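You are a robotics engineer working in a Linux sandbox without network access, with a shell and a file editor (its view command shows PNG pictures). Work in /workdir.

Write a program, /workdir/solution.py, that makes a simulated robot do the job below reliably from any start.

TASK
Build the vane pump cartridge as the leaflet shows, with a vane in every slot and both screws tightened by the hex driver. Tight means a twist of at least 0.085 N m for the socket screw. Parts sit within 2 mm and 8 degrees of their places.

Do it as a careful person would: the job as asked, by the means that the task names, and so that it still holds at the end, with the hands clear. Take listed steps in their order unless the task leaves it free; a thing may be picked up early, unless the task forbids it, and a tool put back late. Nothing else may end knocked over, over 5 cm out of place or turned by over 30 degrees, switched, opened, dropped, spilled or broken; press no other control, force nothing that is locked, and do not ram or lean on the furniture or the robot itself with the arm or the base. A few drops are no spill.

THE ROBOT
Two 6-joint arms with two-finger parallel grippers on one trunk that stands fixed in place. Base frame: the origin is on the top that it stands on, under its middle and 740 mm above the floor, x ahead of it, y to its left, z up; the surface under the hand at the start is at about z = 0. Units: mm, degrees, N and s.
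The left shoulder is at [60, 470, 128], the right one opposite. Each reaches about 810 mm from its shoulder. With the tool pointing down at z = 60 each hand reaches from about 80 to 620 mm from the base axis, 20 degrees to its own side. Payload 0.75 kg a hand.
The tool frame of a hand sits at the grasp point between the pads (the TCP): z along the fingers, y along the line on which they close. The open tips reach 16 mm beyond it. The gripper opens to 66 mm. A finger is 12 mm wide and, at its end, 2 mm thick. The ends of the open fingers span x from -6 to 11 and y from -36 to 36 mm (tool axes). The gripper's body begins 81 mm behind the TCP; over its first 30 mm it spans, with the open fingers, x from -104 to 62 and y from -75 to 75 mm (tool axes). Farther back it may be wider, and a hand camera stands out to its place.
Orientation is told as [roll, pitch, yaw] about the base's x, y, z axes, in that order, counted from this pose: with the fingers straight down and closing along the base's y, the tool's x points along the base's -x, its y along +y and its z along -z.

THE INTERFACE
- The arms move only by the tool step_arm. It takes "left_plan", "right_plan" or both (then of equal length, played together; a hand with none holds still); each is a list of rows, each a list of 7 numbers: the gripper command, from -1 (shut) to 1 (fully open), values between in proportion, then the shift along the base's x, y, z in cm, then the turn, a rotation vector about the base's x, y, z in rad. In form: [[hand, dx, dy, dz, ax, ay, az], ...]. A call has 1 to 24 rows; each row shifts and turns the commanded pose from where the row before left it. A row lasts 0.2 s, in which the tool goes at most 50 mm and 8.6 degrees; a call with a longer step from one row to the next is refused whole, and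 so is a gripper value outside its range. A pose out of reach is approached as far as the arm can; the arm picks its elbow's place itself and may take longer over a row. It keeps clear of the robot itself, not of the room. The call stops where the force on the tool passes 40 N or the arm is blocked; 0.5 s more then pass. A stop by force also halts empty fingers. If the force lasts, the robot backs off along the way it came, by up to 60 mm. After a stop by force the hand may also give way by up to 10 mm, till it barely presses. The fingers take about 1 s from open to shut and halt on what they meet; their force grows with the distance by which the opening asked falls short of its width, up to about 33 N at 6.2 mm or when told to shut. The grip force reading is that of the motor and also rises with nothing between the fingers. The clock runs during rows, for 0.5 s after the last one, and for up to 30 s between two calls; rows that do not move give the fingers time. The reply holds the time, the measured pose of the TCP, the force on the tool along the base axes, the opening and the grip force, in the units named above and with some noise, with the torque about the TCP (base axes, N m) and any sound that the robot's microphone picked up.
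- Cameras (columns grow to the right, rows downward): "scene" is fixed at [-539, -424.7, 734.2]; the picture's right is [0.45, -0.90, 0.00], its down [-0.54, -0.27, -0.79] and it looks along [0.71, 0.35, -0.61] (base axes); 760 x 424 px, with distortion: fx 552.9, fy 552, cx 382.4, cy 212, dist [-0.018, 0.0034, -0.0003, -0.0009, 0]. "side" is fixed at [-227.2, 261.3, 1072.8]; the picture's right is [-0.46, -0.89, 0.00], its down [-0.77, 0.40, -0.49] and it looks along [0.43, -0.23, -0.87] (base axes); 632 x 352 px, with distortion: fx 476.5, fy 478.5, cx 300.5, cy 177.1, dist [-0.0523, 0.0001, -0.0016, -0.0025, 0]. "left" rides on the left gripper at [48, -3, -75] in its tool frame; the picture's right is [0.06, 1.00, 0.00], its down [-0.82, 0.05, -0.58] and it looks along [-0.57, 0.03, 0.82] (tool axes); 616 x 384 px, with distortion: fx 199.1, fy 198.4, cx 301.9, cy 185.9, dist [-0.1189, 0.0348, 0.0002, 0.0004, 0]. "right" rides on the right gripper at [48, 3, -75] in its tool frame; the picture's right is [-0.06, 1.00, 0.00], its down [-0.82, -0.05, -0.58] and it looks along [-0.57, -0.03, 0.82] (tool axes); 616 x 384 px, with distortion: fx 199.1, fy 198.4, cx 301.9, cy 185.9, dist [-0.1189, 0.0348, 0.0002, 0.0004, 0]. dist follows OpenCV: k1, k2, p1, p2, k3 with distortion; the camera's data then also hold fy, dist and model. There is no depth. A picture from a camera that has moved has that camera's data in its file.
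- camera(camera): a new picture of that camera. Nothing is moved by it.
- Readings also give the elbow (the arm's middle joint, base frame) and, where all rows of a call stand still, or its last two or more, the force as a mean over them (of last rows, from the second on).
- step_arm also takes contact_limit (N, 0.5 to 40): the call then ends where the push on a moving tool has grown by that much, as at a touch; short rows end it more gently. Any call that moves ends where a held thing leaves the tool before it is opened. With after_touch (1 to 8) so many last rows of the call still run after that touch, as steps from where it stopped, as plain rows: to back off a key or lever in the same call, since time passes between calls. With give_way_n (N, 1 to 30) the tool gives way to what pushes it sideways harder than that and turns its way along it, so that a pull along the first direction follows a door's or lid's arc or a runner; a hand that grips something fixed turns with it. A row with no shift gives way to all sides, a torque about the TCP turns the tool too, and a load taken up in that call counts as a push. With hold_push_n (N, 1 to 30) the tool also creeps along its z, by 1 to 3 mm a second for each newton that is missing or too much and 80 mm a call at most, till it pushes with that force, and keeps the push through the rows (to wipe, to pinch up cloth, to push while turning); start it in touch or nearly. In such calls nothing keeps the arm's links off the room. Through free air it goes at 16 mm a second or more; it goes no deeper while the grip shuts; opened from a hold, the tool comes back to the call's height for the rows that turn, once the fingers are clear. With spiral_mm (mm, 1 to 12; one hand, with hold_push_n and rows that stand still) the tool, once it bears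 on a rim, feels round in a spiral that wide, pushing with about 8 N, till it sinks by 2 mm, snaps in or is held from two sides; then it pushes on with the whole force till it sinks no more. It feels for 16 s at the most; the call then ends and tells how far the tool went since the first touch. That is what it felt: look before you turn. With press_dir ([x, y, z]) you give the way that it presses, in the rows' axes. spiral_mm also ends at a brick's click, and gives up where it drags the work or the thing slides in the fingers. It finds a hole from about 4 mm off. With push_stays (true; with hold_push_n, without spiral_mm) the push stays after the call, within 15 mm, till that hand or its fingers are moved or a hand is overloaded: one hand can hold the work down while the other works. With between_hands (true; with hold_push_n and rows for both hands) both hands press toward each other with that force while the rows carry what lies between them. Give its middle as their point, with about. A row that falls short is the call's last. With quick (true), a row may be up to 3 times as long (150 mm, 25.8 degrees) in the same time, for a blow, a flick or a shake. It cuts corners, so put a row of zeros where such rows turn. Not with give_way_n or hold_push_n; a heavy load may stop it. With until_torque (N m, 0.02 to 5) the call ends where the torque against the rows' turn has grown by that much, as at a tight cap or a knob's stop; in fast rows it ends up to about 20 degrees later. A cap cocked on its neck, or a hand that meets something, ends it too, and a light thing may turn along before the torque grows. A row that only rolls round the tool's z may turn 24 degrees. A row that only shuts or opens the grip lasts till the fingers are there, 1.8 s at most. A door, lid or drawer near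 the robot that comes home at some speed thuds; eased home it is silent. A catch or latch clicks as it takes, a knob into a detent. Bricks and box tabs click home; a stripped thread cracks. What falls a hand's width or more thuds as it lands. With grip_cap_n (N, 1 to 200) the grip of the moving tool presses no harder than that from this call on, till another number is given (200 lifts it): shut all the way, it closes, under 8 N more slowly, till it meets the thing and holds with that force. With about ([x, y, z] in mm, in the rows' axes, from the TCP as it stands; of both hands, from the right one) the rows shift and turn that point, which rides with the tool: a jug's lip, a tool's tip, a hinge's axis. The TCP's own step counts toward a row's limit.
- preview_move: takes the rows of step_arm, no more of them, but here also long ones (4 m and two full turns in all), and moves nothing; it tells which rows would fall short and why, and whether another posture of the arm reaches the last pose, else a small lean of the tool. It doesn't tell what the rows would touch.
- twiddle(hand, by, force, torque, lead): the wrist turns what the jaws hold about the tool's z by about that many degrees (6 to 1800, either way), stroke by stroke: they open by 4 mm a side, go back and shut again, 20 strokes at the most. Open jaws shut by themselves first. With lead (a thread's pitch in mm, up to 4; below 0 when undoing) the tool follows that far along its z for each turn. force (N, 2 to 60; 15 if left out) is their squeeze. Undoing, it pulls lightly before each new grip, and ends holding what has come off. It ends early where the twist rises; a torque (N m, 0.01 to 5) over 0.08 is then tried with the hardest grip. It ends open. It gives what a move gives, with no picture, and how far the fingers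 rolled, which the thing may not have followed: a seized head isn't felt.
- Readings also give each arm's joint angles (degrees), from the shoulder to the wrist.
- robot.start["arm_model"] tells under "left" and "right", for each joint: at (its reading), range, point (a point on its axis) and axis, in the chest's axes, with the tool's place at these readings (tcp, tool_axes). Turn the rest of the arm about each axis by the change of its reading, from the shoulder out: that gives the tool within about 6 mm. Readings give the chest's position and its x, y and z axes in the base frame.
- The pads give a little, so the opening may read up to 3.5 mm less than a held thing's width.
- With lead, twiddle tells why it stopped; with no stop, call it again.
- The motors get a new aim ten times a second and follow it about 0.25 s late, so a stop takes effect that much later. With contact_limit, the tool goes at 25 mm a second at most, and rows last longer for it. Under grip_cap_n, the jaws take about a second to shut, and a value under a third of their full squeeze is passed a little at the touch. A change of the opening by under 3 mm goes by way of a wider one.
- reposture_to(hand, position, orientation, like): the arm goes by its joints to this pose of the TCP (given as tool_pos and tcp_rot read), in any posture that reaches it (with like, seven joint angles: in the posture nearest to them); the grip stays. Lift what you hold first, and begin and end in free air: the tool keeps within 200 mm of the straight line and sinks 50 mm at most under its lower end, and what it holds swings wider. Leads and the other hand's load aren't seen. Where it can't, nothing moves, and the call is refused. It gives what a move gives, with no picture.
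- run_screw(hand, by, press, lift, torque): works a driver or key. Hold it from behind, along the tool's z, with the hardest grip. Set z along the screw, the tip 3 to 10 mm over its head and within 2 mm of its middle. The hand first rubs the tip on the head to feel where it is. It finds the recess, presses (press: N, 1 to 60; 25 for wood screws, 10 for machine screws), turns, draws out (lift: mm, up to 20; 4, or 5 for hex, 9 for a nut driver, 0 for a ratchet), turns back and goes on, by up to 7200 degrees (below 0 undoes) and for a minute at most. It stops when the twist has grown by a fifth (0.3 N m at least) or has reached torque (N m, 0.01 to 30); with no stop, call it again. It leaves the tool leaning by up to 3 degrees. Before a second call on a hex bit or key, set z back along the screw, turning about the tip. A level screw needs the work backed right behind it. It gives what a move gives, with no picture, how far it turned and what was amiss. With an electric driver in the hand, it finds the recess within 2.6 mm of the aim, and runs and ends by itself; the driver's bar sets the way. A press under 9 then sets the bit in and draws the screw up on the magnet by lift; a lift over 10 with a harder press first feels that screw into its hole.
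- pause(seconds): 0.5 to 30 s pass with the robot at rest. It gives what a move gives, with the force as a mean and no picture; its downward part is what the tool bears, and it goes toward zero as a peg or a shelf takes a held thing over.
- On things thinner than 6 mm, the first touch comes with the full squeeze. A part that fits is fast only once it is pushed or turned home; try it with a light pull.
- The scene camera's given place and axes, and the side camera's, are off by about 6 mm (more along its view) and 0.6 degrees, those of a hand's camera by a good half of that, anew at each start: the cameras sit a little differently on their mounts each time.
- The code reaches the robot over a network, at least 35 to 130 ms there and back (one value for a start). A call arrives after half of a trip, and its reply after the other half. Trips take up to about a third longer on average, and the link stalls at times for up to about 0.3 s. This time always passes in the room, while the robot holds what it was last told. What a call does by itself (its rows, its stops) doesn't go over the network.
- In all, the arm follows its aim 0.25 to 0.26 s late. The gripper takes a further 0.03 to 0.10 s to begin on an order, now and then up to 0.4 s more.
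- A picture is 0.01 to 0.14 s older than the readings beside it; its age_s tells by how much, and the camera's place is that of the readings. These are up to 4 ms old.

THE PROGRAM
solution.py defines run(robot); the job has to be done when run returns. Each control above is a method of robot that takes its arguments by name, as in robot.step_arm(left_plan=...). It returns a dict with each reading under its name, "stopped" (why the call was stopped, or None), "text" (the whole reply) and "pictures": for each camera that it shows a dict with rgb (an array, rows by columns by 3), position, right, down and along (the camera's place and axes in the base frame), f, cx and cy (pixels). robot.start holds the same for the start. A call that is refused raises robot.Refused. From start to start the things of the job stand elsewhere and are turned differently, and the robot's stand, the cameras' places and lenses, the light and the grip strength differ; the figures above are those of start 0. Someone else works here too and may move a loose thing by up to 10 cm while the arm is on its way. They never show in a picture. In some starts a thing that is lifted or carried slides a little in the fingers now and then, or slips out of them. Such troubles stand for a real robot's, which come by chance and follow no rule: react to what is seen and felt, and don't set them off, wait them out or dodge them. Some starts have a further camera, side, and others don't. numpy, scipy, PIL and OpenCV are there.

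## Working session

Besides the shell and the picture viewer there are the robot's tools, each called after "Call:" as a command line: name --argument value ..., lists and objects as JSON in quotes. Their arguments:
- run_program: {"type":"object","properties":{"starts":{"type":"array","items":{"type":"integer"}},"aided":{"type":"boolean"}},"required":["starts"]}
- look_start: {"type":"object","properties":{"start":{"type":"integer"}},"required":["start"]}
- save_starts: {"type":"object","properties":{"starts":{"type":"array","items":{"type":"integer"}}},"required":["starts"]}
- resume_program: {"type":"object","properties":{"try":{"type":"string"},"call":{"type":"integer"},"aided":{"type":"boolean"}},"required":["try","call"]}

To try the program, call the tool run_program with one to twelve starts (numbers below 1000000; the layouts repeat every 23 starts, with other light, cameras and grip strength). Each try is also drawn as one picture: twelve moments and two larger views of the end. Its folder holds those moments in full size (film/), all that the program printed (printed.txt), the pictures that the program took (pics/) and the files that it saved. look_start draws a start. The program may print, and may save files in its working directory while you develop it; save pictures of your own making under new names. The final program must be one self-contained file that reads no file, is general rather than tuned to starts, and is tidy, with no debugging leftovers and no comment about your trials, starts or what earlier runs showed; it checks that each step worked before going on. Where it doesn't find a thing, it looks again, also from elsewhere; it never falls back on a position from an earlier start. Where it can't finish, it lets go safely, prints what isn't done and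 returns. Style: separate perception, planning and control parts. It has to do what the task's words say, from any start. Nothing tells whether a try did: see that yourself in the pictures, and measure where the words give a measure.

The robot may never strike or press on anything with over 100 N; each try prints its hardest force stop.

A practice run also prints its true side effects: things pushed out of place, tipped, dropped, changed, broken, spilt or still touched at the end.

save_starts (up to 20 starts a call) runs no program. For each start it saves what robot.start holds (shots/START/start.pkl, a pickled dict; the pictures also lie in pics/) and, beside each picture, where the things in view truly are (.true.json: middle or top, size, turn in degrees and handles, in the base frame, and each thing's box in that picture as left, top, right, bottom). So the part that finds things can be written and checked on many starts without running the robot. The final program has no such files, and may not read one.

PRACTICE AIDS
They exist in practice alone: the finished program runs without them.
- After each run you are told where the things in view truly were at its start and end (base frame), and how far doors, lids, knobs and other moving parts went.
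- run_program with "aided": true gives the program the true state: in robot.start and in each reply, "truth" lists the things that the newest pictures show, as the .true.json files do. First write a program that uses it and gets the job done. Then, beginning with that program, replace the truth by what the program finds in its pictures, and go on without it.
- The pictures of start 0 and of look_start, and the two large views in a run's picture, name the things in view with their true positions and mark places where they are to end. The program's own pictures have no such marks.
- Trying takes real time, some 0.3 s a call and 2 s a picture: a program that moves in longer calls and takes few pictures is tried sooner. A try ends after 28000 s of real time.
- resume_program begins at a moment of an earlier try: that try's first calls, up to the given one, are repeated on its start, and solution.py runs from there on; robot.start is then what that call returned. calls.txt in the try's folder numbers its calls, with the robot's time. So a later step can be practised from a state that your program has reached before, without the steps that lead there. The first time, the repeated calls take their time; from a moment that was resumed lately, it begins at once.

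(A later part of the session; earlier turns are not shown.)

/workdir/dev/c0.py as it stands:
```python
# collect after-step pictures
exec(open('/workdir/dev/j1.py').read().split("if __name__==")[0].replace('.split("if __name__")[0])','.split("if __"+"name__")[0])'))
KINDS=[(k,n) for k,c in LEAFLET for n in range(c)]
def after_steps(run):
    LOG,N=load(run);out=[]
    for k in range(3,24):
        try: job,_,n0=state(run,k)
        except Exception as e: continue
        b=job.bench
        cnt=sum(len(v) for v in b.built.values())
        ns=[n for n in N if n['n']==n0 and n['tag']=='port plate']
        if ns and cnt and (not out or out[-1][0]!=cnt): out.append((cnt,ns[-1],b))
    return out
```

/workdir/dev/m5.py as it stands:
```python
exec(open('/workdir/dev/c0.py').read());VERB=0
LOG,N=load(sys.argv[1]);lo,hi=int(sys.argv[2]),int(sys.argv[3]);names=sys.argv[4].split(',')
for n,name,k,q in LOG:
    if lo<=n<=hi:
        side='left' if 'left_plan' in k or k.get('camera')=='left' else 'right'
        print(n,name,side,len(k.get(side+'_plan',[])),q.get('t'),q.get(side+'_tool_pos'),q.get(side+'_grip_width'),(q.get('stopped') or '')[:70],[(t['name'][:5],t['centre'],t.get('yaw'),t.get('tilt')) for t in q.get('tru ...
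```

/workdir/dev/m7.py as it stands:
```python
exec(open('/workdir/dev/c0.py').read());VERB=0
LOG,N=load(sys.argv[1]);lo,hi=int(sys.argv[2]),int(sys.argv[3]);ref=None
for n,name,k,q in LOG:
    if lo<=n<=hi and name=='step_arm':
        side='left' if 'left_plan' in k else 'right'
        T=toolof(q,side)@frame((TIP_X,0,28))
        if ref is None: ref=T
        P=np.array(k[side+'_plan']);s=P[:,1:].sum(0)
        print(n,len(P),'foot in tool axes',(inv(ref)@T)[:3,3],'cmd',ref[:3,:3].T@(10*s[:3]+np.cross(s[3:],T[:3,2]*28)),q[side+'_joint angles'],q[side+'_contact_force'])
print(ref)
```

```bash
cd /workdir && python3 dev/m5.py 042s85 63 80 "locating pin,port plate" 2>&1 | cut -c1-330; python3 dev/m7.py 042s85 70 80 | cut -c1-220
```

```text
63 step_arm right 5 128.0 [143.9, -102.5, 38.0] 21.8  [('port ', [153.0, 20.0, 16.0], -130.0, 0), ('locat', [135.0, -103.0, 24.0], -57.0, 0), ('locat', [156.0, -134.0, 24.0], -57.0, 0)]
64 step_arm right 1 129.2 [144.1, -102.6, 37.5] 6.6  [('port ', [153.0, 20.0, 16.0], -130.0, 0), ('locat', [135.0, -103.0, 24.0], -56.0, 1), ('locat', [156.0, -134.0, 24.0], -57.0, 0)]
65 step_arm right 6 131.1 [144.3, -102.6, 71.5] 6.6  [('port ', [153.0, 20.0, 16.0], -130.0, 0), ('locat', [135.0, -103.0, 58.0], -56.0, 1), ('locat', [156.0, -135.0, 24.0], -56.0, 0)]
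66 step_arm right 20 135.7 [154.4, 57.4, 88.9] 6.6  [('port ', [153.0, 20.0, 16.0], -130.0, 0), ('locat', [153.0, 49.0, 76.0], 29.0, 1), ('locat', [156.0, -135.0, 24.0], -56.0, 0)]
67 step_arm right 5 137.3 [151.1, 57.1, 94.8] 6.6  [('port ', [153.0, 20.0, 16.0], -130.0, 0), ('locat', [150.0, 49.0, 82.0], 29.0, 0), ('locat', [156.0, -135.0, 24.0], -56.0, 0)]
68 camera right 0 None None None  [('port ', [153.0, 20.0, 16.0], -130.0, 0), ('locat', [150.0, 49.0, 82.0], 29.0, 0), ('locat', [156.0, -135.0, 24.0], -56.0, 0)]
69 step_arm right 5 139.3 [150.8, 59.1, 91.2] 6.6  [('port ', [153.0, 20.0, 16.0], -130.0, 0), ('locat', [150.0, 52.0, 78.0], 30.0, 1), ('locat', [156.0, -135.0, 24.0], -56.0, 0)]
70 camera right 0 None None None  [('port ', [153.0, 20.0, 16.0], -130.0, 0), ('locat', [150.0, 51.0, 78.0], 30.0, 1), ('locat', [156.0, -135.0, 24.0], -56.0, 0)]
71 step_arm right 5 141.2 [150.9, 57.7, 61.4] 6.6  [('port ', [153.0, 20.0, 16.0], -130.0, 0), ('locat', [150.0, 50.0, 48.0], 30.0, 0), ('locat', [156.0, -135.0, 24.0], -56.0, 0)]
72 camera right 0 None None None  [('port ', [153.0, 20.0, 16.0], -130.0, 0), ('locat', [150.0, 50.0, 48.0], 30.0, 0), ('locat', [156.0, -135.0, 24.0], -56.0, 0)]
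73 step_arm right 5 143.1 [150.9, 57.9, 56.5] 6.6  [('port ', [153.0, 20.0, 16.0], -130.0, 0), ('locat', [150.0, 50.0, 44.0], 30.0, 0), ('locat', [156.0, -135.0, 24.0], -56.0, 0)]
74 step_arm right 3 144.3 [150.7, 57.6, 48.8] 6.6  [('port ', [153.0, 20.0, 16.0], -130.0, 0), ('locat', [150.0, 50.0, 36.0], 30.0, 0), ('locat', [156.0, -135.0, 24.0], -56.0, 0)]
75 step_arm right 3 145.6 [151.0, 58.8, 46.6] 6.6  [('port ', [153.0, 20.0, 16.0], -130.0, 0), ('locat', [150.0, 51.0, 34.0], 30.0, 2), ('locat', [156.0, -135.0, 24.0], -56.0, 0)]
76 step_arm right 2 146.6 [151.0, 59.6, 46.5] 6.6  [('port ', [153.0, 20.0, 16.0], -130.0, 0), ('locat', [150.0, 52.0, 34.0], 29.0, 3), ('locat', [156.0, -135.0, 24.0], -56.0, 0)]
77 step_arm right 1 148.1 [151.0, 60.1, 46.6] 16.4  [('port ', [153.0, 20.0, 16.0], -130.0, 0), ('locat', [155.0, 77.0, 11.0], -15.0, 114), ('locat', [156.0, -135.0, 24.0], -56.0, 0)]
78 step_arm right 5 149.9 [150.8, 58.3, 86.8] 16.4  [('port ', [153.0, 20.0, 16.0], -130.0, 0), ('locat', [155.0, 77.0, 11.0], -15.0, 114), ('locat', [156.0, -135.0, 24.0], -56.0, 0)]
79 step_arm right 1 151.2 [150.7, 58.6, 87.9] 65.5  [('port ', [153.0, 20.0, 16.0], -130.0, 0), ('locat', [155.0, 77.0, 11.0], -15.0, 114), ('locat', [156.0, -135.0, 24.0], -56.0, 0)]
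80 step_arm right 6 153.1 [153.8, 32.8, 84.0] 65.5  [('port ', [153.0, 20.0, 16.0], -130.0, 0), ('locat', [155.0, 77.0, 11.0], -15.0, 114), ('locat', [156.0, -135.0, 24.0], -56.0, 0)]
71 5 foot in tool axes [0. 0. 0.] cmd [ 2.24  0.8  34.13] [80.7, 41.0, 0.0, 59.5, -1.4, 80.0, -10.4] [0.5, 2.6, 5.1]
73 5 foot in tool axes [-0.34  0.08  4.91] cmd [-0.22 -0.05  4.81] [80.8, 41.1, 0.0, 60.2, -1.5, 78.9, -9.8] [1.0, 2.7, 4.3]
74 3 foot in tool axes [-0.13  0.46 12.6 ] cmd [ 0.06 -0.    8.  ] [80.8, 41.4, 0.0, 61.2, -1.5, 77.6, -9.8] [0.3, 2.6, 4.6]
75 3 foot in tool axes [-1.54  0.19 14.82] cmd [ 0.05 -0.    6.71] [80.8, 41.5, 0.0, 61.4, -1.5, 76.9, -9.8] [0.5, 6.2, 11.5]
76 2 foot in tool axes [-2.44  0.12 14.92] cmd [ 0.02 -0.    3.19] [80.8, 41.5, 0.0, 61.5, -1.5, 76.6, -9.8] [0.8, 3.5, 13.9]
77 1 foot in tool axes [-2.99  0.11 14.82] cmd [0. 0. 0.] [80.8, 41.5, 0.0, 61.5, -1.5, 76.5, -9.8] [1.5, 8.5, 1.9]
78 5 foot in tool axes [ -0.38  -0.51 -25.4 ] cmd [ -3.74  -2.39 -68.82] [80.8, 40.1, 0.0, 56.2, -1.5, 84.0, -9.9] [-0.6, 0.5, -6.7]
79 1 foot in tool axes [ -0.72  -0.44 -26.49] cmd [0. 0. 0.] [80.8, 40.0, 0.0, 56.1, -1.5, 84.1, -9.9] [2.1, 12.7, -2.0]
80 6 foot in tool axes [ 25.38  -2.89 -22.3 ] cmd [29.58 -1.72 24.04] [80.0, 34.6, 0.0, 66.4, -1.5, 79.8, -11.8] [0.2, 2.6, 6.2]
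[[  0.02  -1.     0.02 151.62]
 [ -1.    -0.02  -0.01  54.02]
 [  0.01  -0.02  -1.    33.44]
 [  0.     0.     0.     1.  ]]
```

```bash
cd /workdir && python3 dev/show.py 042s85 n=59,61,70,72 sc=1.6 cols=2; sed -n 280,298p src/g_job.py
```

```text
            if kind in DISC_SIZES and arm.held.is_awry:
                break
        if kind in DISC_SIZES:
            self.put_back()
        raise Setback(f"the {kind} does not go in")

    def lead_in(self, arm, goal, handling):
        """Hovers at the goal and sinks; tells whether the held part went in, and backs off if not."""
        part = goal @ arm.held.pose
        lined_up = arm.settle(goal, 0.45, 14) or not apart(part, arm.tool @ arm.held.pose, 1.5, 2)
        to_mouth, hover = arm.tool[2, 3] - goal[2, 3] + HOVER, arm.aim
        sunk = arm.lower(to_mouth + handling.plunge, handling.overdrive, part[:3, 2]) if lined_up else 0
        if sunk > to_mouth + handling.caught and self.hangs_level(arm):
            return True
        say('  MISSED', arm.held.name, lined_up)  # dev
        note(self.picture(arm), [], 'missed')  # dev
        arm.rise(hover[2, 3] + 20 - arm.aim[2, 3])
        return False
```

View /workdir/v/a.png

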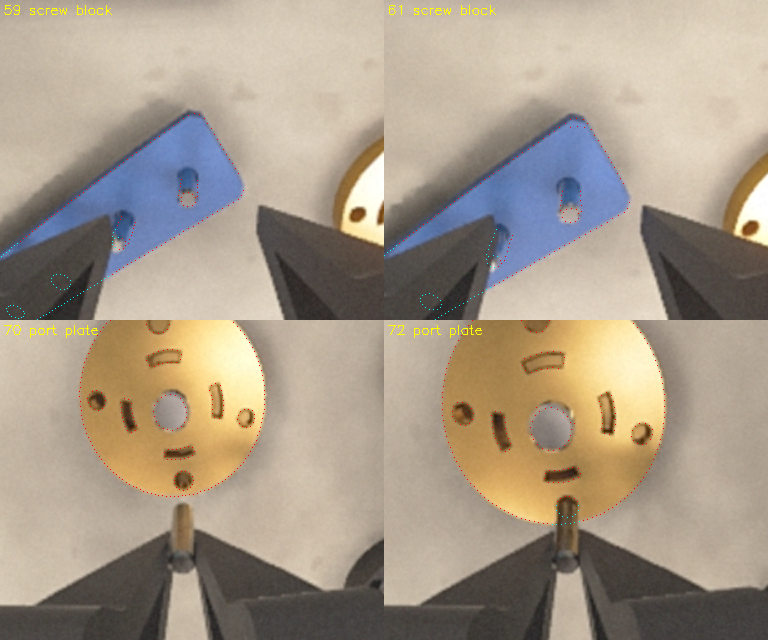

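```bash
cd /workdir && cat src/b_shapes.py src/c_vision.py
```

```text
# ============================================================================
# PERCEPTION: EDGE MODELS
# An edge is an array of samples [point, tangent, facing]. A sample shows only
# from the side that it faces; one with no facing shows from everywhere.
# ============================================================================

EDGE_STEP = 2.0


def arc(radius, z, centre=(0, 0), span=(0, 360), oval=0.0, facing=0.0):
    count = max(2, round(np.radians(span[1] - span[0]) * radius / EDGE_STEP))
    angles = span[0] + (span[1] - span[0]) * (np.arange(count) + 0.5) / count
    radii = radius + oval * np.cos(np.radians(2 * angles))
    zero = np.zeros(count)
    return np.c_[polar(radii, angles) + centre, zero + z,
                 polar(1, angles + 90), zero, polar(facing, angles), zero]


def segment(start, end, facing=(0, 0, 0), step=EDGE_STEP):
    start, along = np.array(start, float), np.subtract(end, start)
    count = max(1, round(norm(along) / step))
    shares = (np.arange(count)[:, None] + 0.5) / count
    return np.c_[start + shares * along, np.tile(np.r_[along / norm(along), facing], (count, 1))]


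def placed(edges, pose):
    turn = pose[:3, :3].T
    return np.c_[carried(pose, edges[:, :3]), edges[:, 3:6] @ turn, edges[:, 6:9] @ turn, edges[:, 9:]]


def wall(top_edge, height):
    """An outer wall: its top edge, facing outward, with the wall's height as a last column."""
    return np.c_[top_edge, np.full(len(top_edge), height)]


@dataclass
class Shape:
    """What shows of a thing: plain edges, walls, and posts (x, y, radius, foot, top).

    Posts and drums are upright cylinders that hide what lies behind them; posts also
    show their outline.
    """
    edges: list = field(default_factory=list)
    walls: list = field(default_factory=list)
    posts: list = field(default_factory=list)
    drums: list = field(default_factory=list)

    def __add__(self, other):
        return Shape(self.edges + other.edges, self.walls + other.walls,
                     self.posts + other.posts, self.drums + other.drums)

    def at(self, pose):
        """The same shape, stood at an upright pose."""
        def stood(cylinders):
            return [(*carried(pose, (x, y, 0))[:2], radius, foot + pose[2, 3], top + pose[2, 3])
                    for x, y, radius, foot, top in cylinders]
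        return Shape([placed(e, pose) for e in self.edges], [placed(w, pose) for w in self.walls],
                     stood(self.posts), stood(self.drums))

    def seen_from(self, eye):
        """The samples [point, tangent] that show from a place in the shape's own frame."""
        samples = np.vstack(self.edges + [self._wall_edges(w, eye) for w in self.walls]
                            + [line for post in self.posts for line in self._outline(post, eye)])
        rays = eye - samples[:, :3]
        shows = ~samples[:, 6:].any(1) | ((samples[:, 6:] * rays).sum(1) > 0.08 * norm(rays, axis=1))
        for x, y, radius, _, top in self.posts + self.drums:
            to_axis = (x, y) - samples[:, :2]
            under_top = np.clip((top - samples[:, 2]) / np.maximum(rays[:, 2], 1e-6), 0, 1)
            nearest = (to_axis * rays[:, :2]).sum(1) / ((rays[:, :2] ** 2).sum(1) + 1e-9)
            miss = norm(to_axis - np.clip(nearest, 0, under_top)[:, None] * rays[:, :2], axis=1)
            shows &= (miss > radius - 0.1) | (samples[:, 2] > top - 0.5)
        return samples[shows, :6]

    @staticmethod
    def _wall_edges(samples, eye):
        """A wall seen at a grazing angle shows its foot alone; a hidden one its top alone."""
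        rays = eye - samples[:, :3]
        width = (samples[:, 6:9] * rays).sum(1) * samples[:, 9] / (rays ** 2).sum(1)
        top = np.c_[samples[:, :6], np.zeros((len(samples), 3))]
        foot = top.copy()
        foot[:, 2] -= samples[:, 9]
        return np.vstack([top[(width < 0) | (width > 0.02)], foot[width > 0]])

    @staticmethod
    def _outline(post, eye):
        x, y, radius, foot, top = post
        to_eye = eye[:2] - (x, y)
        seen_length = (top - foot) * norm(to_eye) / norm(eye - (x, y, top))
        if norm(to_eye) < 1.5 * radius or seen_length < EDGE_STEP:
            return []
        spread = np.degrees(np.arccos(radius / norm(to_eye)))
        sides = polar(radius, bearing(to_eye) + np.array([-spread, spread])) + (x, y)
        step = EDGE_STEP * (top - foot) / seen_length
        return [segment((*side, foot), (*side, top), step=step) for side in sides]


def hole_mouths(z, pin_radius, screw_radius):
    return ([arc(pin_radius, z, hole) for hole in PIN_HOLES]
            + [arc(screw_radius, z, hole) for hole in SCREW_HOLES])


def disc_wall(height, radius=DISC_RADIUS):
    return Shape(walls=[wall(arc(radius, height, facing=1), height)])


def slab(length, width, height, corner=4.0):
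    """A block with cut corners."""
    x, y = length / 2 - 0.1, width / 2 - 0.1
    half = [(x, corner - y), (x, y - corner), (x - corner, y), (corner - x, y)]
    corners = np.c_[np.vstack([half, np.negative(half)]), np.full(8, height)]
    return Shape(walls=[wall(segment(a, b, np.cross(b - a, (0, 0, 1)) / norm(b - a), 3.0), height)
                        for a, b in zip(corners, np.roll(corners, -1, 0))])


def around(shape, angles):
    return sum((shape.at(upright(yaw=angle)) for angle in angles), Shape())


PORT_FACE = (Shape(hole_mouths(PORT_HEIGHT, 4.87, 4.04) + [arc(6.7, SHAFT_TOP)],
                   posts=[(0, 0, SHAFT_RADIUS, PORT_HEIGHT, SHAFT_TOP - 1)])
             + around(Shape([arc(r, PORT_HEIGHT, span=(27, 63)) for r in (18.4, 23.3)]
                            + [segment((*polar(19, a), PORT_HEIGHT), (*polar(23, a), PORT_HEIGHT))
                               for a in (25, 65)]), (0, 90, 180, 270)))
RING_FACE = Shape(hole_mouths(RING_HEIGHT, 5.15, 4.27) + [arc(26.6, RING_HEIGHT, oval=BORE_OVAL)])
TOP_FACE = Shape(hole_mouths(FLANGE_HEIGHT, 5.07, 4.11) + [arc(HUB_RADIUS, HUB_TOP), arc(9.16, HUB_TOP)],
                 posts=[(0, 0, HUB_RADIUS, FLANGE_HEIGHT, HUB_TOP)])
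ROTOR_BORE = Shape([arc(9.2, RING_HEIGHT)], drums=[(0, 0, ROTOR_RADIUS, 0, RING_HEIGHT)])
ROTOR_SLOTS = around(Shape([arc(ROTOR_RADIUS, RING_HEIGHT, span=(8, 28)),
                            segment((12.4, -1.5, RING_HEIGHT), (12.4, 1.5, RING_HEIGHT))]
                           + [segment((13, y, RING_HEIGHT), (23, y, RING_HEIGHT)) for y in (-2.42, 2.42)]),
                     SLOT_ANGLES)
SHAPES = {
    "port plate": PORT_FACE + disc_wall(PORT_HEIGHT),
    "cam ring": RING_FACE + disc_wall(RING_HEIGHT, 41.9)
    + Shape([arc(BORE_RADIUS, 1.0, oval=BORE_OVAL, facing=-1)]),
    "top plate": TOP_FACE + disc_wall(FLANGE_HEIGHT),
    "rotor": ROTOR_BORE + ROTOR_SLOTS
    + around(Shape([arc(ROTOR_RADIUS, 0, span=(8, 28), facing=1)]), SLOT_ANGLES),
    "vane block": slab(*TRAY_SIZE),
    "screw block": slab(*BLOCK_SIZE) + Shape(
        [arc(COLLAR_RADIUS, COLLAR_TOP)],
        posts=[(0, 0, COLLAR_RADIUS, BLOCK_SIZE[2], COLLAR_TOP)]).at(raised(DRIVER_SOCKET, -SOCKET_FLOOR)),
    "pin": Shape([arc(3.07, PIN_LENGTH)], posts=[(0, 0, PIN_RADIUS, 14, PIN_LENGTH - 1)]),
    "screw": Shape([arc(4.8, SCREW_LENGTH)], posts=[(0, 0, SHANK_RADIUS, 14, SHANK_LENGTH)],
                   drums=[(0, 0, HEAD_RADIUS, SHANK_LENGTH, SCREW_LENGTH)]),
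    "vane": Shape([segment((-4.5, y, VANE_HEIGHT), (4.5, y, VANE_HEIGHT)) for y in (-1.2, 1.2)]
                  + [segment((x, -1, VANE_HEIGHT), (x, 1, VANE_HEIGHT)) for x in (-5.1, 5.1)]),
    "hex driver": Shape(posts=[(0, 0, BIT_RADIUS, COLLAR_TOP, BIT_LENGTH)]),
}


# ============================================================================
# PERCEPTION: PICTURES AND FITS
# ============================================================================

CAMERA_MOUNTS = {
    "left": np.array([[0.0598, -0.8166, -0.5741, 48.40], [0.9982, 0.0488, 0.0346, -2.94],
                      [-0.0003, -0.5751, 0.8181, -75.02], [0, 0, 0, 1]]),
    "right": np.array([[-0.0598, -0.8168, -0.5739, 47.82], [0.9982, -0.0490, -0.0342, 2.82],
                       [-0.0002, -0.5749, 0.8182, -74.29], [0, 0, 0, 1]]),
}
MOUNT_SPREAD = np.array([3.0, 3.0, 4.0, 0.3, 0.3, 0.3])
DIRECTIONS = 8  # edges are sorted into this many directions
EDGE_NOISE = 0.6  # px
FINE_SHARE, GOOD_SHARE, FAIR_SHARE = 0.65, 0.55, 0.47  # of a fitted shape's samples that lie on edges


def finger_corners(opening, sign):
    """A finger's outline in the tool frame: down its back, across its tip, up its pad."""
    y = opening / 2
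    back, rear = np.array([8.19, y + 2.1, TIP_Z]), np.array([-1.45, y - 0.08, TIP_Z])
    corners = [back + 30 * np.array([0.203, 0.418, -1]), back, (8.19, y - 0.02, TIP_Z),
               rear, rear + 30 * np.array([-0.365, 0.10, -1])]
    return np.array(corners) * (1, sign, 1)


def finger_shape(opening):
    edges = []
    for sign in (-1, 1):
        corners = finger_corners(opening, sign)
        for a, b in (corners[:2], corners[2:4], corners[3:]):
            inset = 2 * (b - a) / norm(b - a)
            edges.append(segment(a + inset, b - inset, step=norm(b - a) / 14))
    return Shape(edges)


class Picture:
    """A picture of a hand's camera, with the camera's pose and the pixels that the hand hides."""

    def __init__(self, data, camera, stance=None):
        self.data, self.camera, self.stance = data, camera, stance
        self.rgb = np.asarray(data["rgb"], np.float32)
        self.smooth = cv2.GaussianBlur(self.rgb, (0, 0), 0.6)
        self.free = np.zeros(self.rgb.shape[:2], np.uint8)
        self.free[3:-3, 3:-3] = 1

    def project(self, points):
        local = carried(inv(self.camera), points)
        depth = np.maximum(local[..., 2], 1.0)
        x, y = np.clip(local[..., 0] / depth, -3, 3), np.clip(local[..., 1] / depth, -3, 3)
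        k1, k2, p1, p2, k3 = self.data.get("dist", np.zeros(5))
        r2 = x * x + y * y
        gain = 1 + r2 * (k1 + r2 * (k2 + r2 * k3))
        u = x * gain + 2 * p1 * x * y + p2 * (r2 + 2 * x * x)
        v = y * gain + 2 * p2 * x * y + p1 * (r2 + 2 * y * y)
        return np.stack([self.data["f"] * u + self.data["cx"],
                         self.data.get("fy", self.data["f"]) * v + self.data["cy"]], -1)

    def index(self, pixels):
        rows, columns = self.free.shape
        return (np.clip(pixels[..., 1] + 0.5, 0, rows - 1).astype(int),
                np.clip(pixels[..., 0] + 0.5, 0, columns - 1).astype(int))

    def shows(self, points):
        return self.free[self.index(self.project(points))] > 0

    def colours(self, points):
        return self.smooth[self.index(self.project(points))]

    def hide(self, outline):
        outline = np.round(outline).astype(np.int32)
        cv2.fillPoly(self.free, [outline], 0)
        cv2.polylines(self.free, [outline], True, 0, 5)

    def hide_fingers(self, tool, opening):
        rows, columns = self.free.shape
        for sign, border in ((-1, 0), (1, columns)):
            pixels = self.project(carried(tool, finger_corners(opening, sign)))
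            pad = pixels[4] + 8 * (pixels[4] - pixels[3])
            self.hide(np.vstack([(border, pixels[0, 1] - 8), pixels, pad, (border, 2 * rows)]))
        self.free[int(0.86 * rows):] = 0

    def hide_solid(self, points):
        self.hide(cv2.convexHull(self.project(points).astype(np.float32))[:, 0])

    @cached_property
    def tint(self):
        """How much redder than the bench each pixel is, as a log ratio of red to blue."""
        redness = np.log((self.smooth[..., 0] + 6) / (self.smooth[..., 2] + 6))
        return redness - np.median(redness[(self.free > 0) & (redness > -0.2)])

    @cached_property
    def edge_distance(self):
        """For each direction, how far each pixel lies from an edge that runs that way."""
        tone = cv2.GaussianBlur(16 * np.sqrt(self.rgb + 8), (0, 0), 0.9)
        dx, dy = cv2.Sobel(tone, -1, 1, 0), cv2.Sobel(tone, -1, 0, 1)
        channel = np.hypot(dx, dy).argmax(2)[..., None]
        dx, dy = (np.take_along_axis(d, channel, 2)[..., 0] for d in (dx, dy))
        floor = max(10.0, 2.0 * float(np.median(np.hypot(dx, dy))))
        on_edge = cv2.Canny(np.int16(dx), np.int16(dy), floor, 2 * floor, L2gradient=True) > 0
        running = np.arctan2(dx, -dy) * DIRECTIONS / np.pi
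        return np.array([cv2.distanceTransform(
            np.uint8(~(on_edge & (abs(wrapped(running - k, DIRECTIONS)) < 1))), cv2.DIST_L2, 3)
            for k in range(DIRECTIONS)])

    def samples(self, shape, pose):
        """The shape's visible samples, as points and tangents in the outer frame."""
        samples = shape.seen_from((inv(pose) @ self.camera)[:3, 3])
        return carried(pose, samples[:, :3]), samples[:, 3:] @ pose[:3, :3].T

    def trace(self, points, tangents):
        pixels = self.project(points)
        along = self.project(points + 0.1 * tangents) - pixels
        return pixels, along / (norm(along, axis=-1, keepdims=True) + 1e-9)

    def match(self, shape, pose, shifts, slack, most=160):
        """How well the shape's edges lie on the picture's (0 to 1), for each shift of the pose."""
        points, tangents = self.samples(shape, pose)
        chosen = np.linspace(0, len(points) - 1, min(most, len(points))).astype(int)
        points, (_, along) = points[chosen], self.trace(points[chosen], tangents[chosen])
        running = np.round(np.arctan2(along[:, 1], along[:, 0]) * DIRECTIONS / np.pi).astype(int)
        where = self.index(self.project(np.float32(points + np.reshape(shifts, (-1, 1, 3)))))
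        near = np.maximum(0, 1 - self.edge_distance[(running % DIRECTIONS, *where)] / slack)
        free = self.free[where]
        return (near * free).sum(1) / (free.sum(1) + 0.15 * len(points) + 1e-9)

    def nearest_edges(self, pixels, along, reach):
        """For each sample, the way across it to the best edge within reach, and if there is one."""
        across = np.c_[-along[:, 1], along[:, 0]]
        ways = np.arange(-reach - 1, reach + 1.01, 0.25)
        profile = 0
        for aside in (-1, 0, 1):
            line = np.float32((pixels + aside * along)[:, None] + ways[:, None] * across[:, None])
            profile = profile + cv2.remap(self.smooth, line, None, cv2.INTER_CUBIC) / 3
        slope, ways = norm(profile[:, 4:] - profile[:, :-4], axis=2), ways[3:-3]
        before, middle, after = slope[:, :-2], slope[:, 1:-1], slope[:, 2:]
        peak = (middle > before) & (middle >= after) & (middle > 2.5 + 0.025 * profile[:, 3:-3].mean(2))
        merit = peak * np.sqrt(middle) * np.exp(-(ways / reach) ** 2)
        best = np.arange(len(pixels)), merit.argmax(1)
        bend = np.minimum((before - 2 * middle + after)[best], -1e-6)
        return ways[best[1]] + 0.125 * np.clip((before - after)[best] / bend, -1, 1), peak.any(1)


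@dataclass
class Fit:
    """A fitted pose. step and weight are the picture's own estimate and its information."""
    pose: np.ndarray
    step: np.ndarray
    weight: np.ndarray
    hits: int = 0
    shown: int = 0

    @property
    def share(self):
        return self.hits / (self.shown + 5)


def refine(picture, shape, prior, covariance, start, reaches=(6, 4, 3, 2, 1.5, 1.5)):
    """Draws the shape's edges onto the picture's, within what the prior allows."""
    fit = Fit(start, np.zeros(6), np.zeros((6, 6)))
    firmness = inv(covariance)
    for reach in reaches:
        points, tangents = picture.samples(shape, fit.pose)
        shown = picture.shows(points)
        if shown.sum() < 6:
            return Fit(start, np.zeros(6), np.zeros((6, 6)))
        points = points[shown]
        pixels, along = picture.trace(points, tangents[shown])
        way, found = picture.nearest_edges(pixels, along, reach)
        by_shift = ((picture.project(points + 0.1 * np.eye(3)[:, None]) - pixels)
                    * np.c_[-along[:, 1], along[:, 0]]).sum(2).T / 0.1
        slopes = np.c_[by_shift, np.radians(np.cross(points - fit.pose[:3, 3], by_shift))]
        to_prior, step = step_between(fit.pose, prior), np.zeros(6)
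        for _ in range(4):
            trust = found / (1 + ((way - slopes @ step) / (0.4 * reach)) ** 2) ** 2
            weighted = slopes.T * trust / (EDGE_NOISE * reach / 1.5) ** 2
            weight = weighted @ slopes
            step = np.linalg.solve(weight + firmness, weighted @ way + firmness @ to_prior)
        hits = found & (abs(way - slopes @ step) < 0.7)
        weight += 1e-4 * np.eye(6)
        own_step = np.linalg.solve(weight, weighted @ (way - slopes @ step))
        fit = Fit(nudged(fit.pose, step), own_step, weight, int(hits.sum()), len(points))
    return fit


def better(fit, rivals, margin=1.12):
    """The fit, unless one of its rivals is clearly better."""
    rival = max(rivals, key=lambda rival: rival.hits)
    return rival if rival.share > GOOD_SHARE and rival.hits > margin * fit.hits + 8 else fit


def locate(picture, shape, prior, covariance, size):
    """The best fit of a standing shape within about three deviations of the prior."""
    spread = 3 * np.sqrt(np.diag(covariance))
    pitch = 3 * norm(prior[:3, 3] - picture.camera[:3, 3]) / picture.data["f"]
    shifts = np.array(list(itertools.product(
        *map(symmetric_range, np.minimum(spread[:3], (40, 40, 10)), (pitch, pitch, 10)))))
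    guesses = []
    for turn in symmetric_range(min(spread[5], 90), np.degrees(1.5 * pitch / size)):
        scores = picture.match(shape, prior @ upright(yaw=turn), shifts, slack=5)
        guesses += [(scores[i], *shifts[i], turn) for i in np.argsort(-scores)[:4]]
    starts = []
    for _, *guess in sorted(guesses, reverse=True):
        distances = (norm(np.subtract(guess, other) * (1, 1, 1, np.radians(size))) for other in starts)
        if len(starts) < 5 and all(distance > 2.5 * pitch for distance in distances):
            starts.append(guess)
    fits = [refine(picture, shape, prior, covariance, frame(shift) @ prior @ upright(yaw=turn))
            for *shift, turn in starts]
    fits.append(refine(picture, shape, prior, covariance, prior, (3, 2, 1.5, 1.5)))

    def merit(fit):
        strayed = step_between(prior, fit.pose)
        return fit.hits / (fit.shown + 40) - min(0.1, 0.005 * strayed @ np.linalg.solve(covariance, strayed))

    return max(fits, key=merit)


def best_turn(picture, shape, pose, half_range, play=0.2):
    """The best fit of a shape that may turn about its own axis, and shift by its play."""
    turns = symmetric_range(half_range, 1.5)
    scores = [picture.match(shape, pose @ upright(yaw=turn), (0, 0, 0), slack=2.5)[0] for turn in turns]
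    start = pose @ upright(yaw=turns[np.argmax(scores)])
    covariance = np.diag([play, play, 0.2, 0.1, 0.1, 3]) ** 2
    return refine(picture, shape, start, covariance, start, (2 + play, 2, 1.5, 1.5))


def fit_mount(side, shots):
    """Where the camera truly sits on the hand, from pictures of the fingers at known openings."""
    nominal = CAMERA_MOUNTS[side]
    lens = frame(nominal[:3, 3])
    prior, covariance = lens, np.diag(MOUNT_SPREAD ** 2)
    for data, opening in shots:
        picture, shape = Picture(data, nominal), finger_shape(opening).at(inv(lens))
        spread = 3.2 * np.sqrt(np.diag(covariance))
        shifts = np.array(list(itertools.product(*(symmetric_range(s, 0.8) for s in spread[:3]))))
        best = shifts[np.argsort(-picture.match(shape, prior, shifts, slack=3))[:40:8]]
        fit = max((refine(picture, shape, prior, covariance, frame(shift) @ prior, (3, 2, 1.5, 1, 1))
                   for shift in best), key=lambda fit: fit.hits)
        if fit.share < 0.6:
            return None
        prior, covariance = fit.pose, inv(inv(covariance) + fit.weight)
    return lens @ inv(prior) @ nominal
```

```bash
cd /workdir && cat src/d_belief.py src/d_w_held.py src/d_x_bench.py
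```

```text
# ============================================================================
# PERCEPTION: WHERE THINGS LIE BY AN ARM'S READINGS
# ============================================================================

JOINT_ERROR = np.array([1.1, 0.7, 0.9, 1.5, 2.0, 2.5])  # lasting offsets of the joints' readings
JOINT_WANDER = np.array([0.08, 0.2, 0.25, 0.25, 0.3, 0.3])  # offsets that change with the posture
POSTURE_SCALE = np.array([40.0, 20.0, 30.0, 25.0, 30.0, 120.0])
TOOL_ERROR = np.array([1.0, 1.0, 1.0, 0.6, 0.6, 0.6])
JOINT_PLAY = np.array([0.04, 0.06, 0.08, 0.22, 0.22, 0.15])  # offsets that change with each long move
LOAD_ERROR = np.array([0.02, 0.3, 0.4, 0.3, 0.4, 0.05])  # further offsets under a heavy part
SIGHTING_NOISE = np.array([0.12, 0.12, 0.25, 0.2, 0.2, 0.12])


@dataclass(eq=False)
class Place:
    """A thing's rough pose; doubt is the variance of its position and of its turn so far.

    It stands flat on the bench, unless it has fallen.
    """
    pose: np.ndarray
    doubt: np.ndarray = field(default_factory=lambda: np.square([15.0, 6.0]))
    fallen: bool = False

    def loosen(self, shift, turn):
        self.doubt = self.doubt + np.square([shift, turn])


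@dataclass
class Stance:
    """An arm at a pose, the heavy part that it holds, and the count of its long moves."""
    side: str
    tool: np.ndarray
    load: str
    visit: int


class Sighting:
    """A place as an arm in some stance reads it; with no stance, the place itself."""

    def __init__(self, stance, place):
        self.stance, self.place, self.doubt = stance, place, place.doubt
        if stance:
            tool, point = stance.tool, place.pose[:3, 3]
            self.angles = joint_angles(stance.side, tool)
            self.by_joint = joint_jacobian(stance.side, tool, point)
            self.by_tool = TOOL_ERROR * np.c_[np.vstack([tool[:3, :3], np.zeros((3, 3))]),
                                              by_turns(tool[:3, 3], tool[:3, :3].T, point)]

    def covariance(self, other):
        result, mine, theirs = np.zeros((6, 6)), self.stance, other.stance
        if mine and theirs and mine.side == theirs.side:
            alike = np.exp(-0.5 * np.sum(((self.angles - other.angles) / POSTURE_SCALE) ** 2))
            same_load = mine.load is not None and mine.load == theirs.load
            variance = (JOINT_ERROR ** 2 + alike * JOINT_WANDER ** 2 + same_load * LOAD_ERROR ** 2
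                        + (mine.visit == theirs.visit) * JOINT_PLAY ** 2)
            result += (self.by_joint * variance) @ other.by_joint.T + self.by_tool @ other.by_tool.T
        if self.place is other.place:
            variance = np.repeat(np.minimum(self.doubt, other.doubt), 3)
            if not self.place.fallen:
                variance[2:5] = 0.1, 0.02, 0.02
            result += np.diag(variance)
        return result


class Belief:
    """A Gaussian process over all sightings: the arms' errors and the things' places together."""

    def __init__(self):
        self.sightings = []
        self.factor = np.zeros((0, 0))  # Cholesky factor of the sightings' covariance
        self.whitened = np.zeros(0)

    def _condition(self, sighting):
        links = np.zeros((0, 6))
        if self.sightings:
            cross = np.vstack([old.covariance(sighting) for old in self.sightings])
            links = solve_triangular(self.factor, cross, lower=True, check_finite=False)
        return links, links.T @ self.whitened, sighting.covariance(sighting) - links.T @ links

    def expect(self, sighting):
        """The thing's pose as that arm reads it in that posture, and the covariance of it."""
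        _, mean, covariance = self._condition(sighting)
        return nudged(sighting.place.pose, mean), covariance + np.diag(SIGHTING_NOISE ** 2)

    def learn(self, sighting, fit):
        links, mean, covariance = self._condition(sighting)
        surprise = step_between(sighting.place.pose, fit.pose) + fit.step - mean
        corner = np.linalg.cholesky(covariance + np.diag(SIGHTING_NOISE ** 2) + inv(fit.weight))
        self.factor = np.block([[self.factor, np.zeros_like(links)], [links.T, corner]])
        self.whitened = np.r_[self.whitened, solve_triangular(corner, surprise, lower=True)]
        self.sightings.append(sighting)


# ============================================================================
# PERCEPTION: THE THING IN THE HAND
# Its pose is given in the tool frame, together with whether all of it could be measured.
# ============================================================================

DISC_SIZES = {"port plate": DISC_RADIUS, "cam ring": DISC_RADIUS, "rotor": ROTOR_RADIUS, "top plate": DISC_RADIUS}
DRIVER_CAP = Shape([arc(8.7, 0, span=(start, start + 360)) for start in (0, 6)])


def held_disc(picture, name, pose):
    """A disc is sought where it was, then wherever it can have slid or tipped to in the fingers."""
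    tool, shape, pads = picture.stance.tool, SHAPES[name], frame((TIP_X, 0, TIP_Z - 5))
    covariance = np.diag([1.5, 1.5, 1.5, 1.5, 1.5, 2.5]) ** 2
    fit = locate(picture, shape, tool @ pose, covariance, DISC_SIZES[name])
    if fit.share < FINE_SHARE:
        guesses = [tool @ pads @ frame((0, 0, slide), (0, tip, 0)) @ inv(pads) @ pose
                   for slide in (-4, 0, 4, 8) for tip in symmetric_range(28, 7)]
        fit = better(fit, [refine(picture, shape, guess, 2 * covariance, guess) for guess in guesses])
    say('  held', name, fit.hits, fit.shown, step_between(pose, inv(tool) @ fit.pose))  # dev
    return (inv(tool) @ fit.pose, True) if fit.share > GOOD_SHARE else (pose, False)


def rod_end(picture, line, half_width):
    """The pixel at which a thin rod ends, on a line of pixels that runs up along it."""
    def strip(pixels, across, along):
        return np.mean([cv2.remap(picture.smooth, np.float32(pixels + shift)[None], None, cv2.INTER_CUBIC)[0]
                        for shift in itertools.product(across, along)], 0)

    def contrast(pixels, along):
        middle = strip(pixels, (-1, 0, 1), along)
        return np.minimum(*(norm(middle - strip(pixels, [sign * (half_width + 1.8)], along), axis=1)
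                            for sign in (-1, 1)))

    ending = np.max([contrast(line + (aside, 0), (1.5, 2.5, 3.5, 4.5))
                     - 3 * contrast(line + (aside, 0), (-1.5, -2.5, -3.5)) for aside in (-1.5, 0, 1.5)], 0)
    end = line[ending.argmax()]
    shifts = symmetric_range(0.8 * half_width, 0.1)[:, None] * (1, 0)
    flanks = [norm(strip(end + shifts, [side + 1.5], range(2, 10))
                   - strip(end + shifts, [side - 1.5], range(2, 10)), axis=1) for side in (-half_width, half_width)]
    line = line + shifts[np.prod(flanks, 0).argmax()]
    edge = norm(strip(line, (-1, 0, 1), [0.75]) - strip(line, (-1, 0, 1), [-0.75]), axis=1)
    return line[(edge * (abs(line[:, 1] - end[1]) < 2)).argmax()]


def point_at(picture, pixel, z):
    """The point of the tool frame at this z that shows at the pixel."""
    point = np.array([0, 0, z], float)
    for _ in range(4):
        near = picture.project(carried(picture.stance.tool, point + np.array([(0, 0, 0), (1, 0, 0), (0, 1, 0)])))
        point[:2] += np.linalg.solve((near[1:] - near[0]).T, pixel - near[0])
    return point


def rod_tip(picture, radius, guess):
    """The middle of a held rod's free end, sought in the tool frame at the z of a guess."""
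    tool, rim = picture.stance.tool, np.array([radius - 0.2, 0, 0])
    line = picture.project(carried(tool, symmetric_range(13, 0.1)[:, None] * (1, 0, 0) + rim + guess))
    middle, flank = picture.project(carried(tool, np.array([(0, 0, 0), (0, radius, 0)]) + guess))
    return point_at(picture, rod_end(picture, line, norm(flank - middle)), guess[2]) - rim


def rod_pose(pose, foot, toward):
    """A rod's pose moved to a new foot and leant toward a point, without spinning it."""
    lean = np.cross(pose[:3, 2], (toward - foot) / norm(toward - foot))
    return nudged(pose, np.r_[foot - pose[:3, 3], np.degrees(lean)])


def driver_cap(picture, pose):
    """The middle of the cap of the driver's handle in the tool frame, or None."""
    tool = picture.stance.tool
    cap = tool @ pose @ upright(z=DRIVER_LENGTH)
    shifts = itertools.product(symmetric_range(9, 0.7), symmetric_range(4, 0.7), symmetric_range(12, 1))
    shifts = np.array(list(shifts)) @ tool[:3, :3].T
    start = frame(shifts[picture.match(DRIVER_CAP, cap, shifts, slack=4).argmax()]) @ cap
    fit = refine(picture, DRIVER_CAP, start, np.diag([2, 2, 2, 2, 2, 0.1]) ** 2, start, (4, 3, 2, 1.5))
    say('  cap', fit.hits, fit.shown)  # dev
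    return (inv(tool) @ fit.pose)[:3, 3] if fit.share > GOOD_SHARE else None


def held_driver(picture, pose):
    """The bit's end gives the driver's lean, and the handle's cap how far it has slid."""
    cap = driver_cap(picture, pose)
    tip = rod_tip(picture, BIT_RADIUS, (0, 0, pose[2, 3] if cap is None else cap[2] + DRIVER_LENGTH))
    say('  held driver', tip)  # dev
    return rod_pose(pose, tip, np.array([0, 0, TIP_Z / 2]) if cap is None else cap), cap is not None


def held_screw(picture, pose):
    """A screw that has been pushed swings about its head."""
    head = carried(pose, (0, 0, (SHANK_LENGTH + SCREW_LENGTH) / 2))
    tip = rod_tip(picture, SHANK_RADIUS, (head[0], *pose[1:3, 3]))
    say('  held screw', pose[:3, 3], tip)  # dev
    return rod_pose(pose, tip, head), True


RODS = {"hex driver": held_driver, "screw": held_screw}


def hide_held(picture, name, pose):
    pose, before = picture.stance.tool @ pose, picture.free.copy()
    for piece in BODIES[name]:
        picture.hide_solid(carried(pose, piece))
    if name == "cam ring":
        for z in (0, RING_HEIGHT):
            bore = picture.project(carried(pose, arc(BORE_RADIUS - 1.5, z, oval=BORE_OVAL)[:, :3]))
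            before &= cv2.fillPoly(np.zeros_like(before), [np.int32(bore + 0.5)], 1)
        picture.free |= before


# ============================================================================
# PERCEPTION: THE STATE OF THE BENCH
# ============================================================================

THINGS = ("screw block", "vane block", "port plate", "cam ring", "rotor", "top plate")
STOCKED_IN = {"pin": "screw block", "screw": "screw block", "hex driver": "screw block", "vane": "vane block"}
FAIR_MERIT = 0.45
PUSHED = np.diag([8.0, 8.0, 0, 0, 0, 8.0]) ** 2  # the covariance of a thing that has had a push
UNSEATED = (2.5, 0.8, 0.8)  # a thing that is this much higher or more tilted than it can be does not lie flat
HANDLE_PATCH = [(0, 0, z) for z in range(76, 122, 15)]
TELLTALES = {"pin": Shape(2 * SHAPES["pin"].edges, posts=SHAPES["pin"].posts),
             "screw": Shape(2 * SHAPES["screw"].edges), "rotor": ROTOR_BORE + ROTOR_SLOTS,
             "cam ring": RING_FACE, "top plate": TOP_FACE}


def shows_at(picture, kind, pose):
    """Tells whether a part is seen at this pose. A slot with no vane in it is dark."""
    if kind == "vane":
        def tone(y):
            return np.median(picture.colours(carried(pose, [(x, y, VANE_HEIGHT) for x in range(-3, 4)]))[:, 2])
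        return max(map(tone, (-0.5, 0, 0.5))) > 0.55 * min(map(tone, (-4, 4)))
    if kind == "hex driver":
        return np.median(picture.tint[picture.index(picture.project(carried(pose, HANDLE_PATCH)))]) > ORANGE[0]
    covariance = np.diag([0.8, 0.8, 1.0, 0.5, 0.5, 0.5]) ** 2
    return refine(picture, TELLTALES[kind], pose, covariance, pose, (4, 3, 2, 1.5)).share > 0.4


class Bench:
    """Where things stand, what is left in the blocks and what is built on the port plate."""

    def __init__(self):
        self.belief = Belief()
        self.places = {}
        self.homes = {}  # where each thing was last found by a search
        self.stock = {"pin": list(PIN_SOCKETS), "screw": list(SCREW_SOCKETS),
                      "vane": list(VANE_SOCKETS), "hex driver": [DRIVER_SOCKET]}
        self.built = {name: [] for name in ("pin", "rotor", "cam ring", "vane", "top plate", "screw")}
        self.rotor = upright(z=PORT_HEIGHT)  # its pose on the port plate

    def looks(self, name):
        if name == "port plate":
            return self._cartridge_looks()
        if name in DISC_SIZES:
            patch = {"cam ring": (34, RING_HEIGHT), "rotor": (18, RING_HEIGHT), "top plate": (28, FLANGE_HEIGHT)}
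            return Looks(SHAPES[name], DISC_SIZES[name], 36 if name == "rotor" else 180,
                         [(patch_ring(*patch[name]), STEEL)])
        shape = sum((SHAPES[kind].at(socket) for kind, block in STOCKED_IN.items() if block == name
                     for socket in self.stock[kind]), SHAPES[name])
        length, width, height = TRAY_SIZE if name == "vane block" else BLOCK_SIZE
        patches = [(patch_rows(length, width / 2 - 7, height), BLUE)]
        if name == "screw block" and self.stock["hex driver"]:
            patches.append((carried(DRIVER_SOCKET, HANDLE_PATCH), ORANGE))
        return Looks(shape, length / 2, 180 if name == "vane block" else 360, patches)

    def _cartridge_looks(self):
        on_plate = upright(z=PORT_HEIGHT)
        if self.built["top plate"]:
            shape = (SHAPES["top plate"].at(upright(z=RING_TOP))
                     + Shape([arc(DISC_RADIUS, z, facing=1) for z in (0, PORT_HEIGHT)]))
            return Looks(shape, DISC_RADIUS, 180, [(patch_ring(28, STACK_TOP), STEEL)])
        shape, face, tint = SHAPES["port plate"], PORT_HEIGHT, BRASS
        if self.built["cam ring"]:
            shape, face, tint = (RING_FACE + disc_wall(RING_HEIGHT, 41.9)).at(on_plate), RING_TOP, STEEL
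        for seat in self.built["pin"]:
            shape += Shape(SHAPES["pin"].edges, posts=[(0, 0, PIN_RADIUS, face - seat[2, 3], PIN_LENGTH - 1)]).at(seat)
        if self.built["rotor"]:
            shape += ROTOR_BORE.at(on_plate)
        return Looks(shape, DISC_RADIUS, 180, [(patch_ring(29, face), tint)])

    def pose(self, name):
        """Where a thing most likely truly is."""
        pose = self.belief.expect(Sighting(None, self.places[name]))[0]
        return pose if self.has_fallen(name) else flattened(pose)

    def has_fallen(self, name):
        return name in self.places and self.places[name].fallen

    def expect(self, stance, name):
        return self.belief.expect(Sighting(stance, self.places[name]))

    def is_strange(self, stance, name):
        """Tells whether an arm is unsure of the bench's height in this stance."""
        return self.expect(stance, name)[1][2, 2] > 1.3 ** 2

    def learn(self, stance, name, fit):
        """Takes in a fit; a thing that turns up far from its place gets a new one."""
        blank, fallen = Place(flattened(fit.pose), np.zeros(2)), self.has_fallen(name)
        pose = blank.pose @ inv(self.belief.expect(Sighting(stance, blank))[0]) @ fit.pose
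        if fallen or name not in self.places or apart(self.places[name].pose, flattened(pose), 12, 5):
            self.places[name] = Place(pose if fallen else flattened(pose), fallen=fallen)
        expected, covariance = self.expect(stance, name)
        surprise = step_between(expected, fit.pose)
        if (surprise ** 2 > 12 * np.diag(covariance))[[0, 1, 5]].any():
            self.places[name].loosen(norm(surprise[:2]), abs(surprise[5]))
        self.belief.learn(Sighting(stance, self.places[name]), fit)

    def track(self, picture, name):
        """The fit of a thing near where it is expected, or None."""
        looks = self.looks(name)
        expected, covariance = self.expect(picture.stance, name)
        fit = locate(picture, looks.shape, expected, 2 * covariance, looks.size)
        if fit.share < FINE_SHARE:
            fit = better(fit, [locate(picture, looks.shape, expected, 4 * covariance + PUSHED, looks.size)])
        if looks.size == DISC_RADIUS and not picture.stance.load:
            fit = better(fit, [rightly_turned(picture, looks, fit, covariance)], margin=1.02)
        say('  look', name, fit.hits, fit.shown, step_between(expected, fit.pose), np.sqrt(np.diag(covariance)))  # dev
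        note(picture, [(looks.shape, fit.pose)], name)  # dev
        excess = abs(step_between(expected, fit.pose)) - 3 * np.sqrt(np.diag(covariance))
        excused = self.has_fallen(name) or (self.is_strange(picture.stance, name) and fit.share > FINE_SHARE)
        if fit.share < FAIR_SHARE or fit.hits < 30 or ((excess[2:5] > UNSEATED).any() and not excused):
            return None
        self.learn(picture.stance, name, fit)
        return fit

    def top_of(self, picture, name):
        """The middle of a disc's upper face, as it lies in this picture."""
        self.track(picture, name)
        face, _ = self.looks(name).patches[0]
        return carried(self.expect(picture.stance, name)[0], face.mean(0))

    def find(self, pictures, name):
        """Seeks a thing all over the pictures; tells whether it was found."""
        looks = self.looks(name)
        if self.has_fallen(name):
            discs = [self.top_of(pictures[0], other) for other in DISC_SIZES if other in self.places and other != name]
            merit, picture, fit = find_fallen(pictures[0], looks, self.pose(name)[:2, 3], discs)
        else:
            taken = [self.pose(other)[:2, 3] for other in self.places if other != name]
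            merit, picture, fit = find_standing(pictures, looks, taken)
        say('  find', name, round(merit, 2), fit and (fit.hits, fit.shown, fit.pose[:3, 3], fit.pose[:2, 2], round(yaw_of(fit.pose))))  # dev
        if fit and self.has_fallen(name): note(picture, [(looks.shape, fit.pose)], 'fallen')  # dev
        if merit < FAIR_MERIT:
            return False
        if name in self.places:
            turn = yaw_of(self.places[name].pose) - yaw_of(fit.pose)
            fit.pose = fit.pose @ upright(yaw=turn - wrapped(turn, looks.period))
        self.learn(picture.stance, name, fit)
        for other in pictures:
            if other is not picture and other.shows(fit.pose[:3, 3]) and norm((other.camera - fit.pose)[:2, 3]) < 260:
                self.track(other, name)
        if not self.has_fallen(name):
            self.homes[name] = self.pose(name)
        return True

    def track_rotor(self, picture, plate, trust):
        """Follows the rotor's turn and its play on the shaft."""
        centred = plate @ upright(z=PORT_HEIGHT, yaw=yaw_of(self.rotor))
        fit = best_turn(picture, TELLTALES["rotor"], centred, 18, play=0.8)
        if fit.share > GOOD_SHARE:
            change = step_between(self.rotor, inv(plate) @ fit.pose) * (1, 1, 0, 0, 0, 1)
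            self.rotor = nudged(self.rotor, trust * change)
        say('  spin', round(yaw_of(self.rotor), 1), fit.hits, fit.shown, self.rotor[:2, 3])  # dev
```

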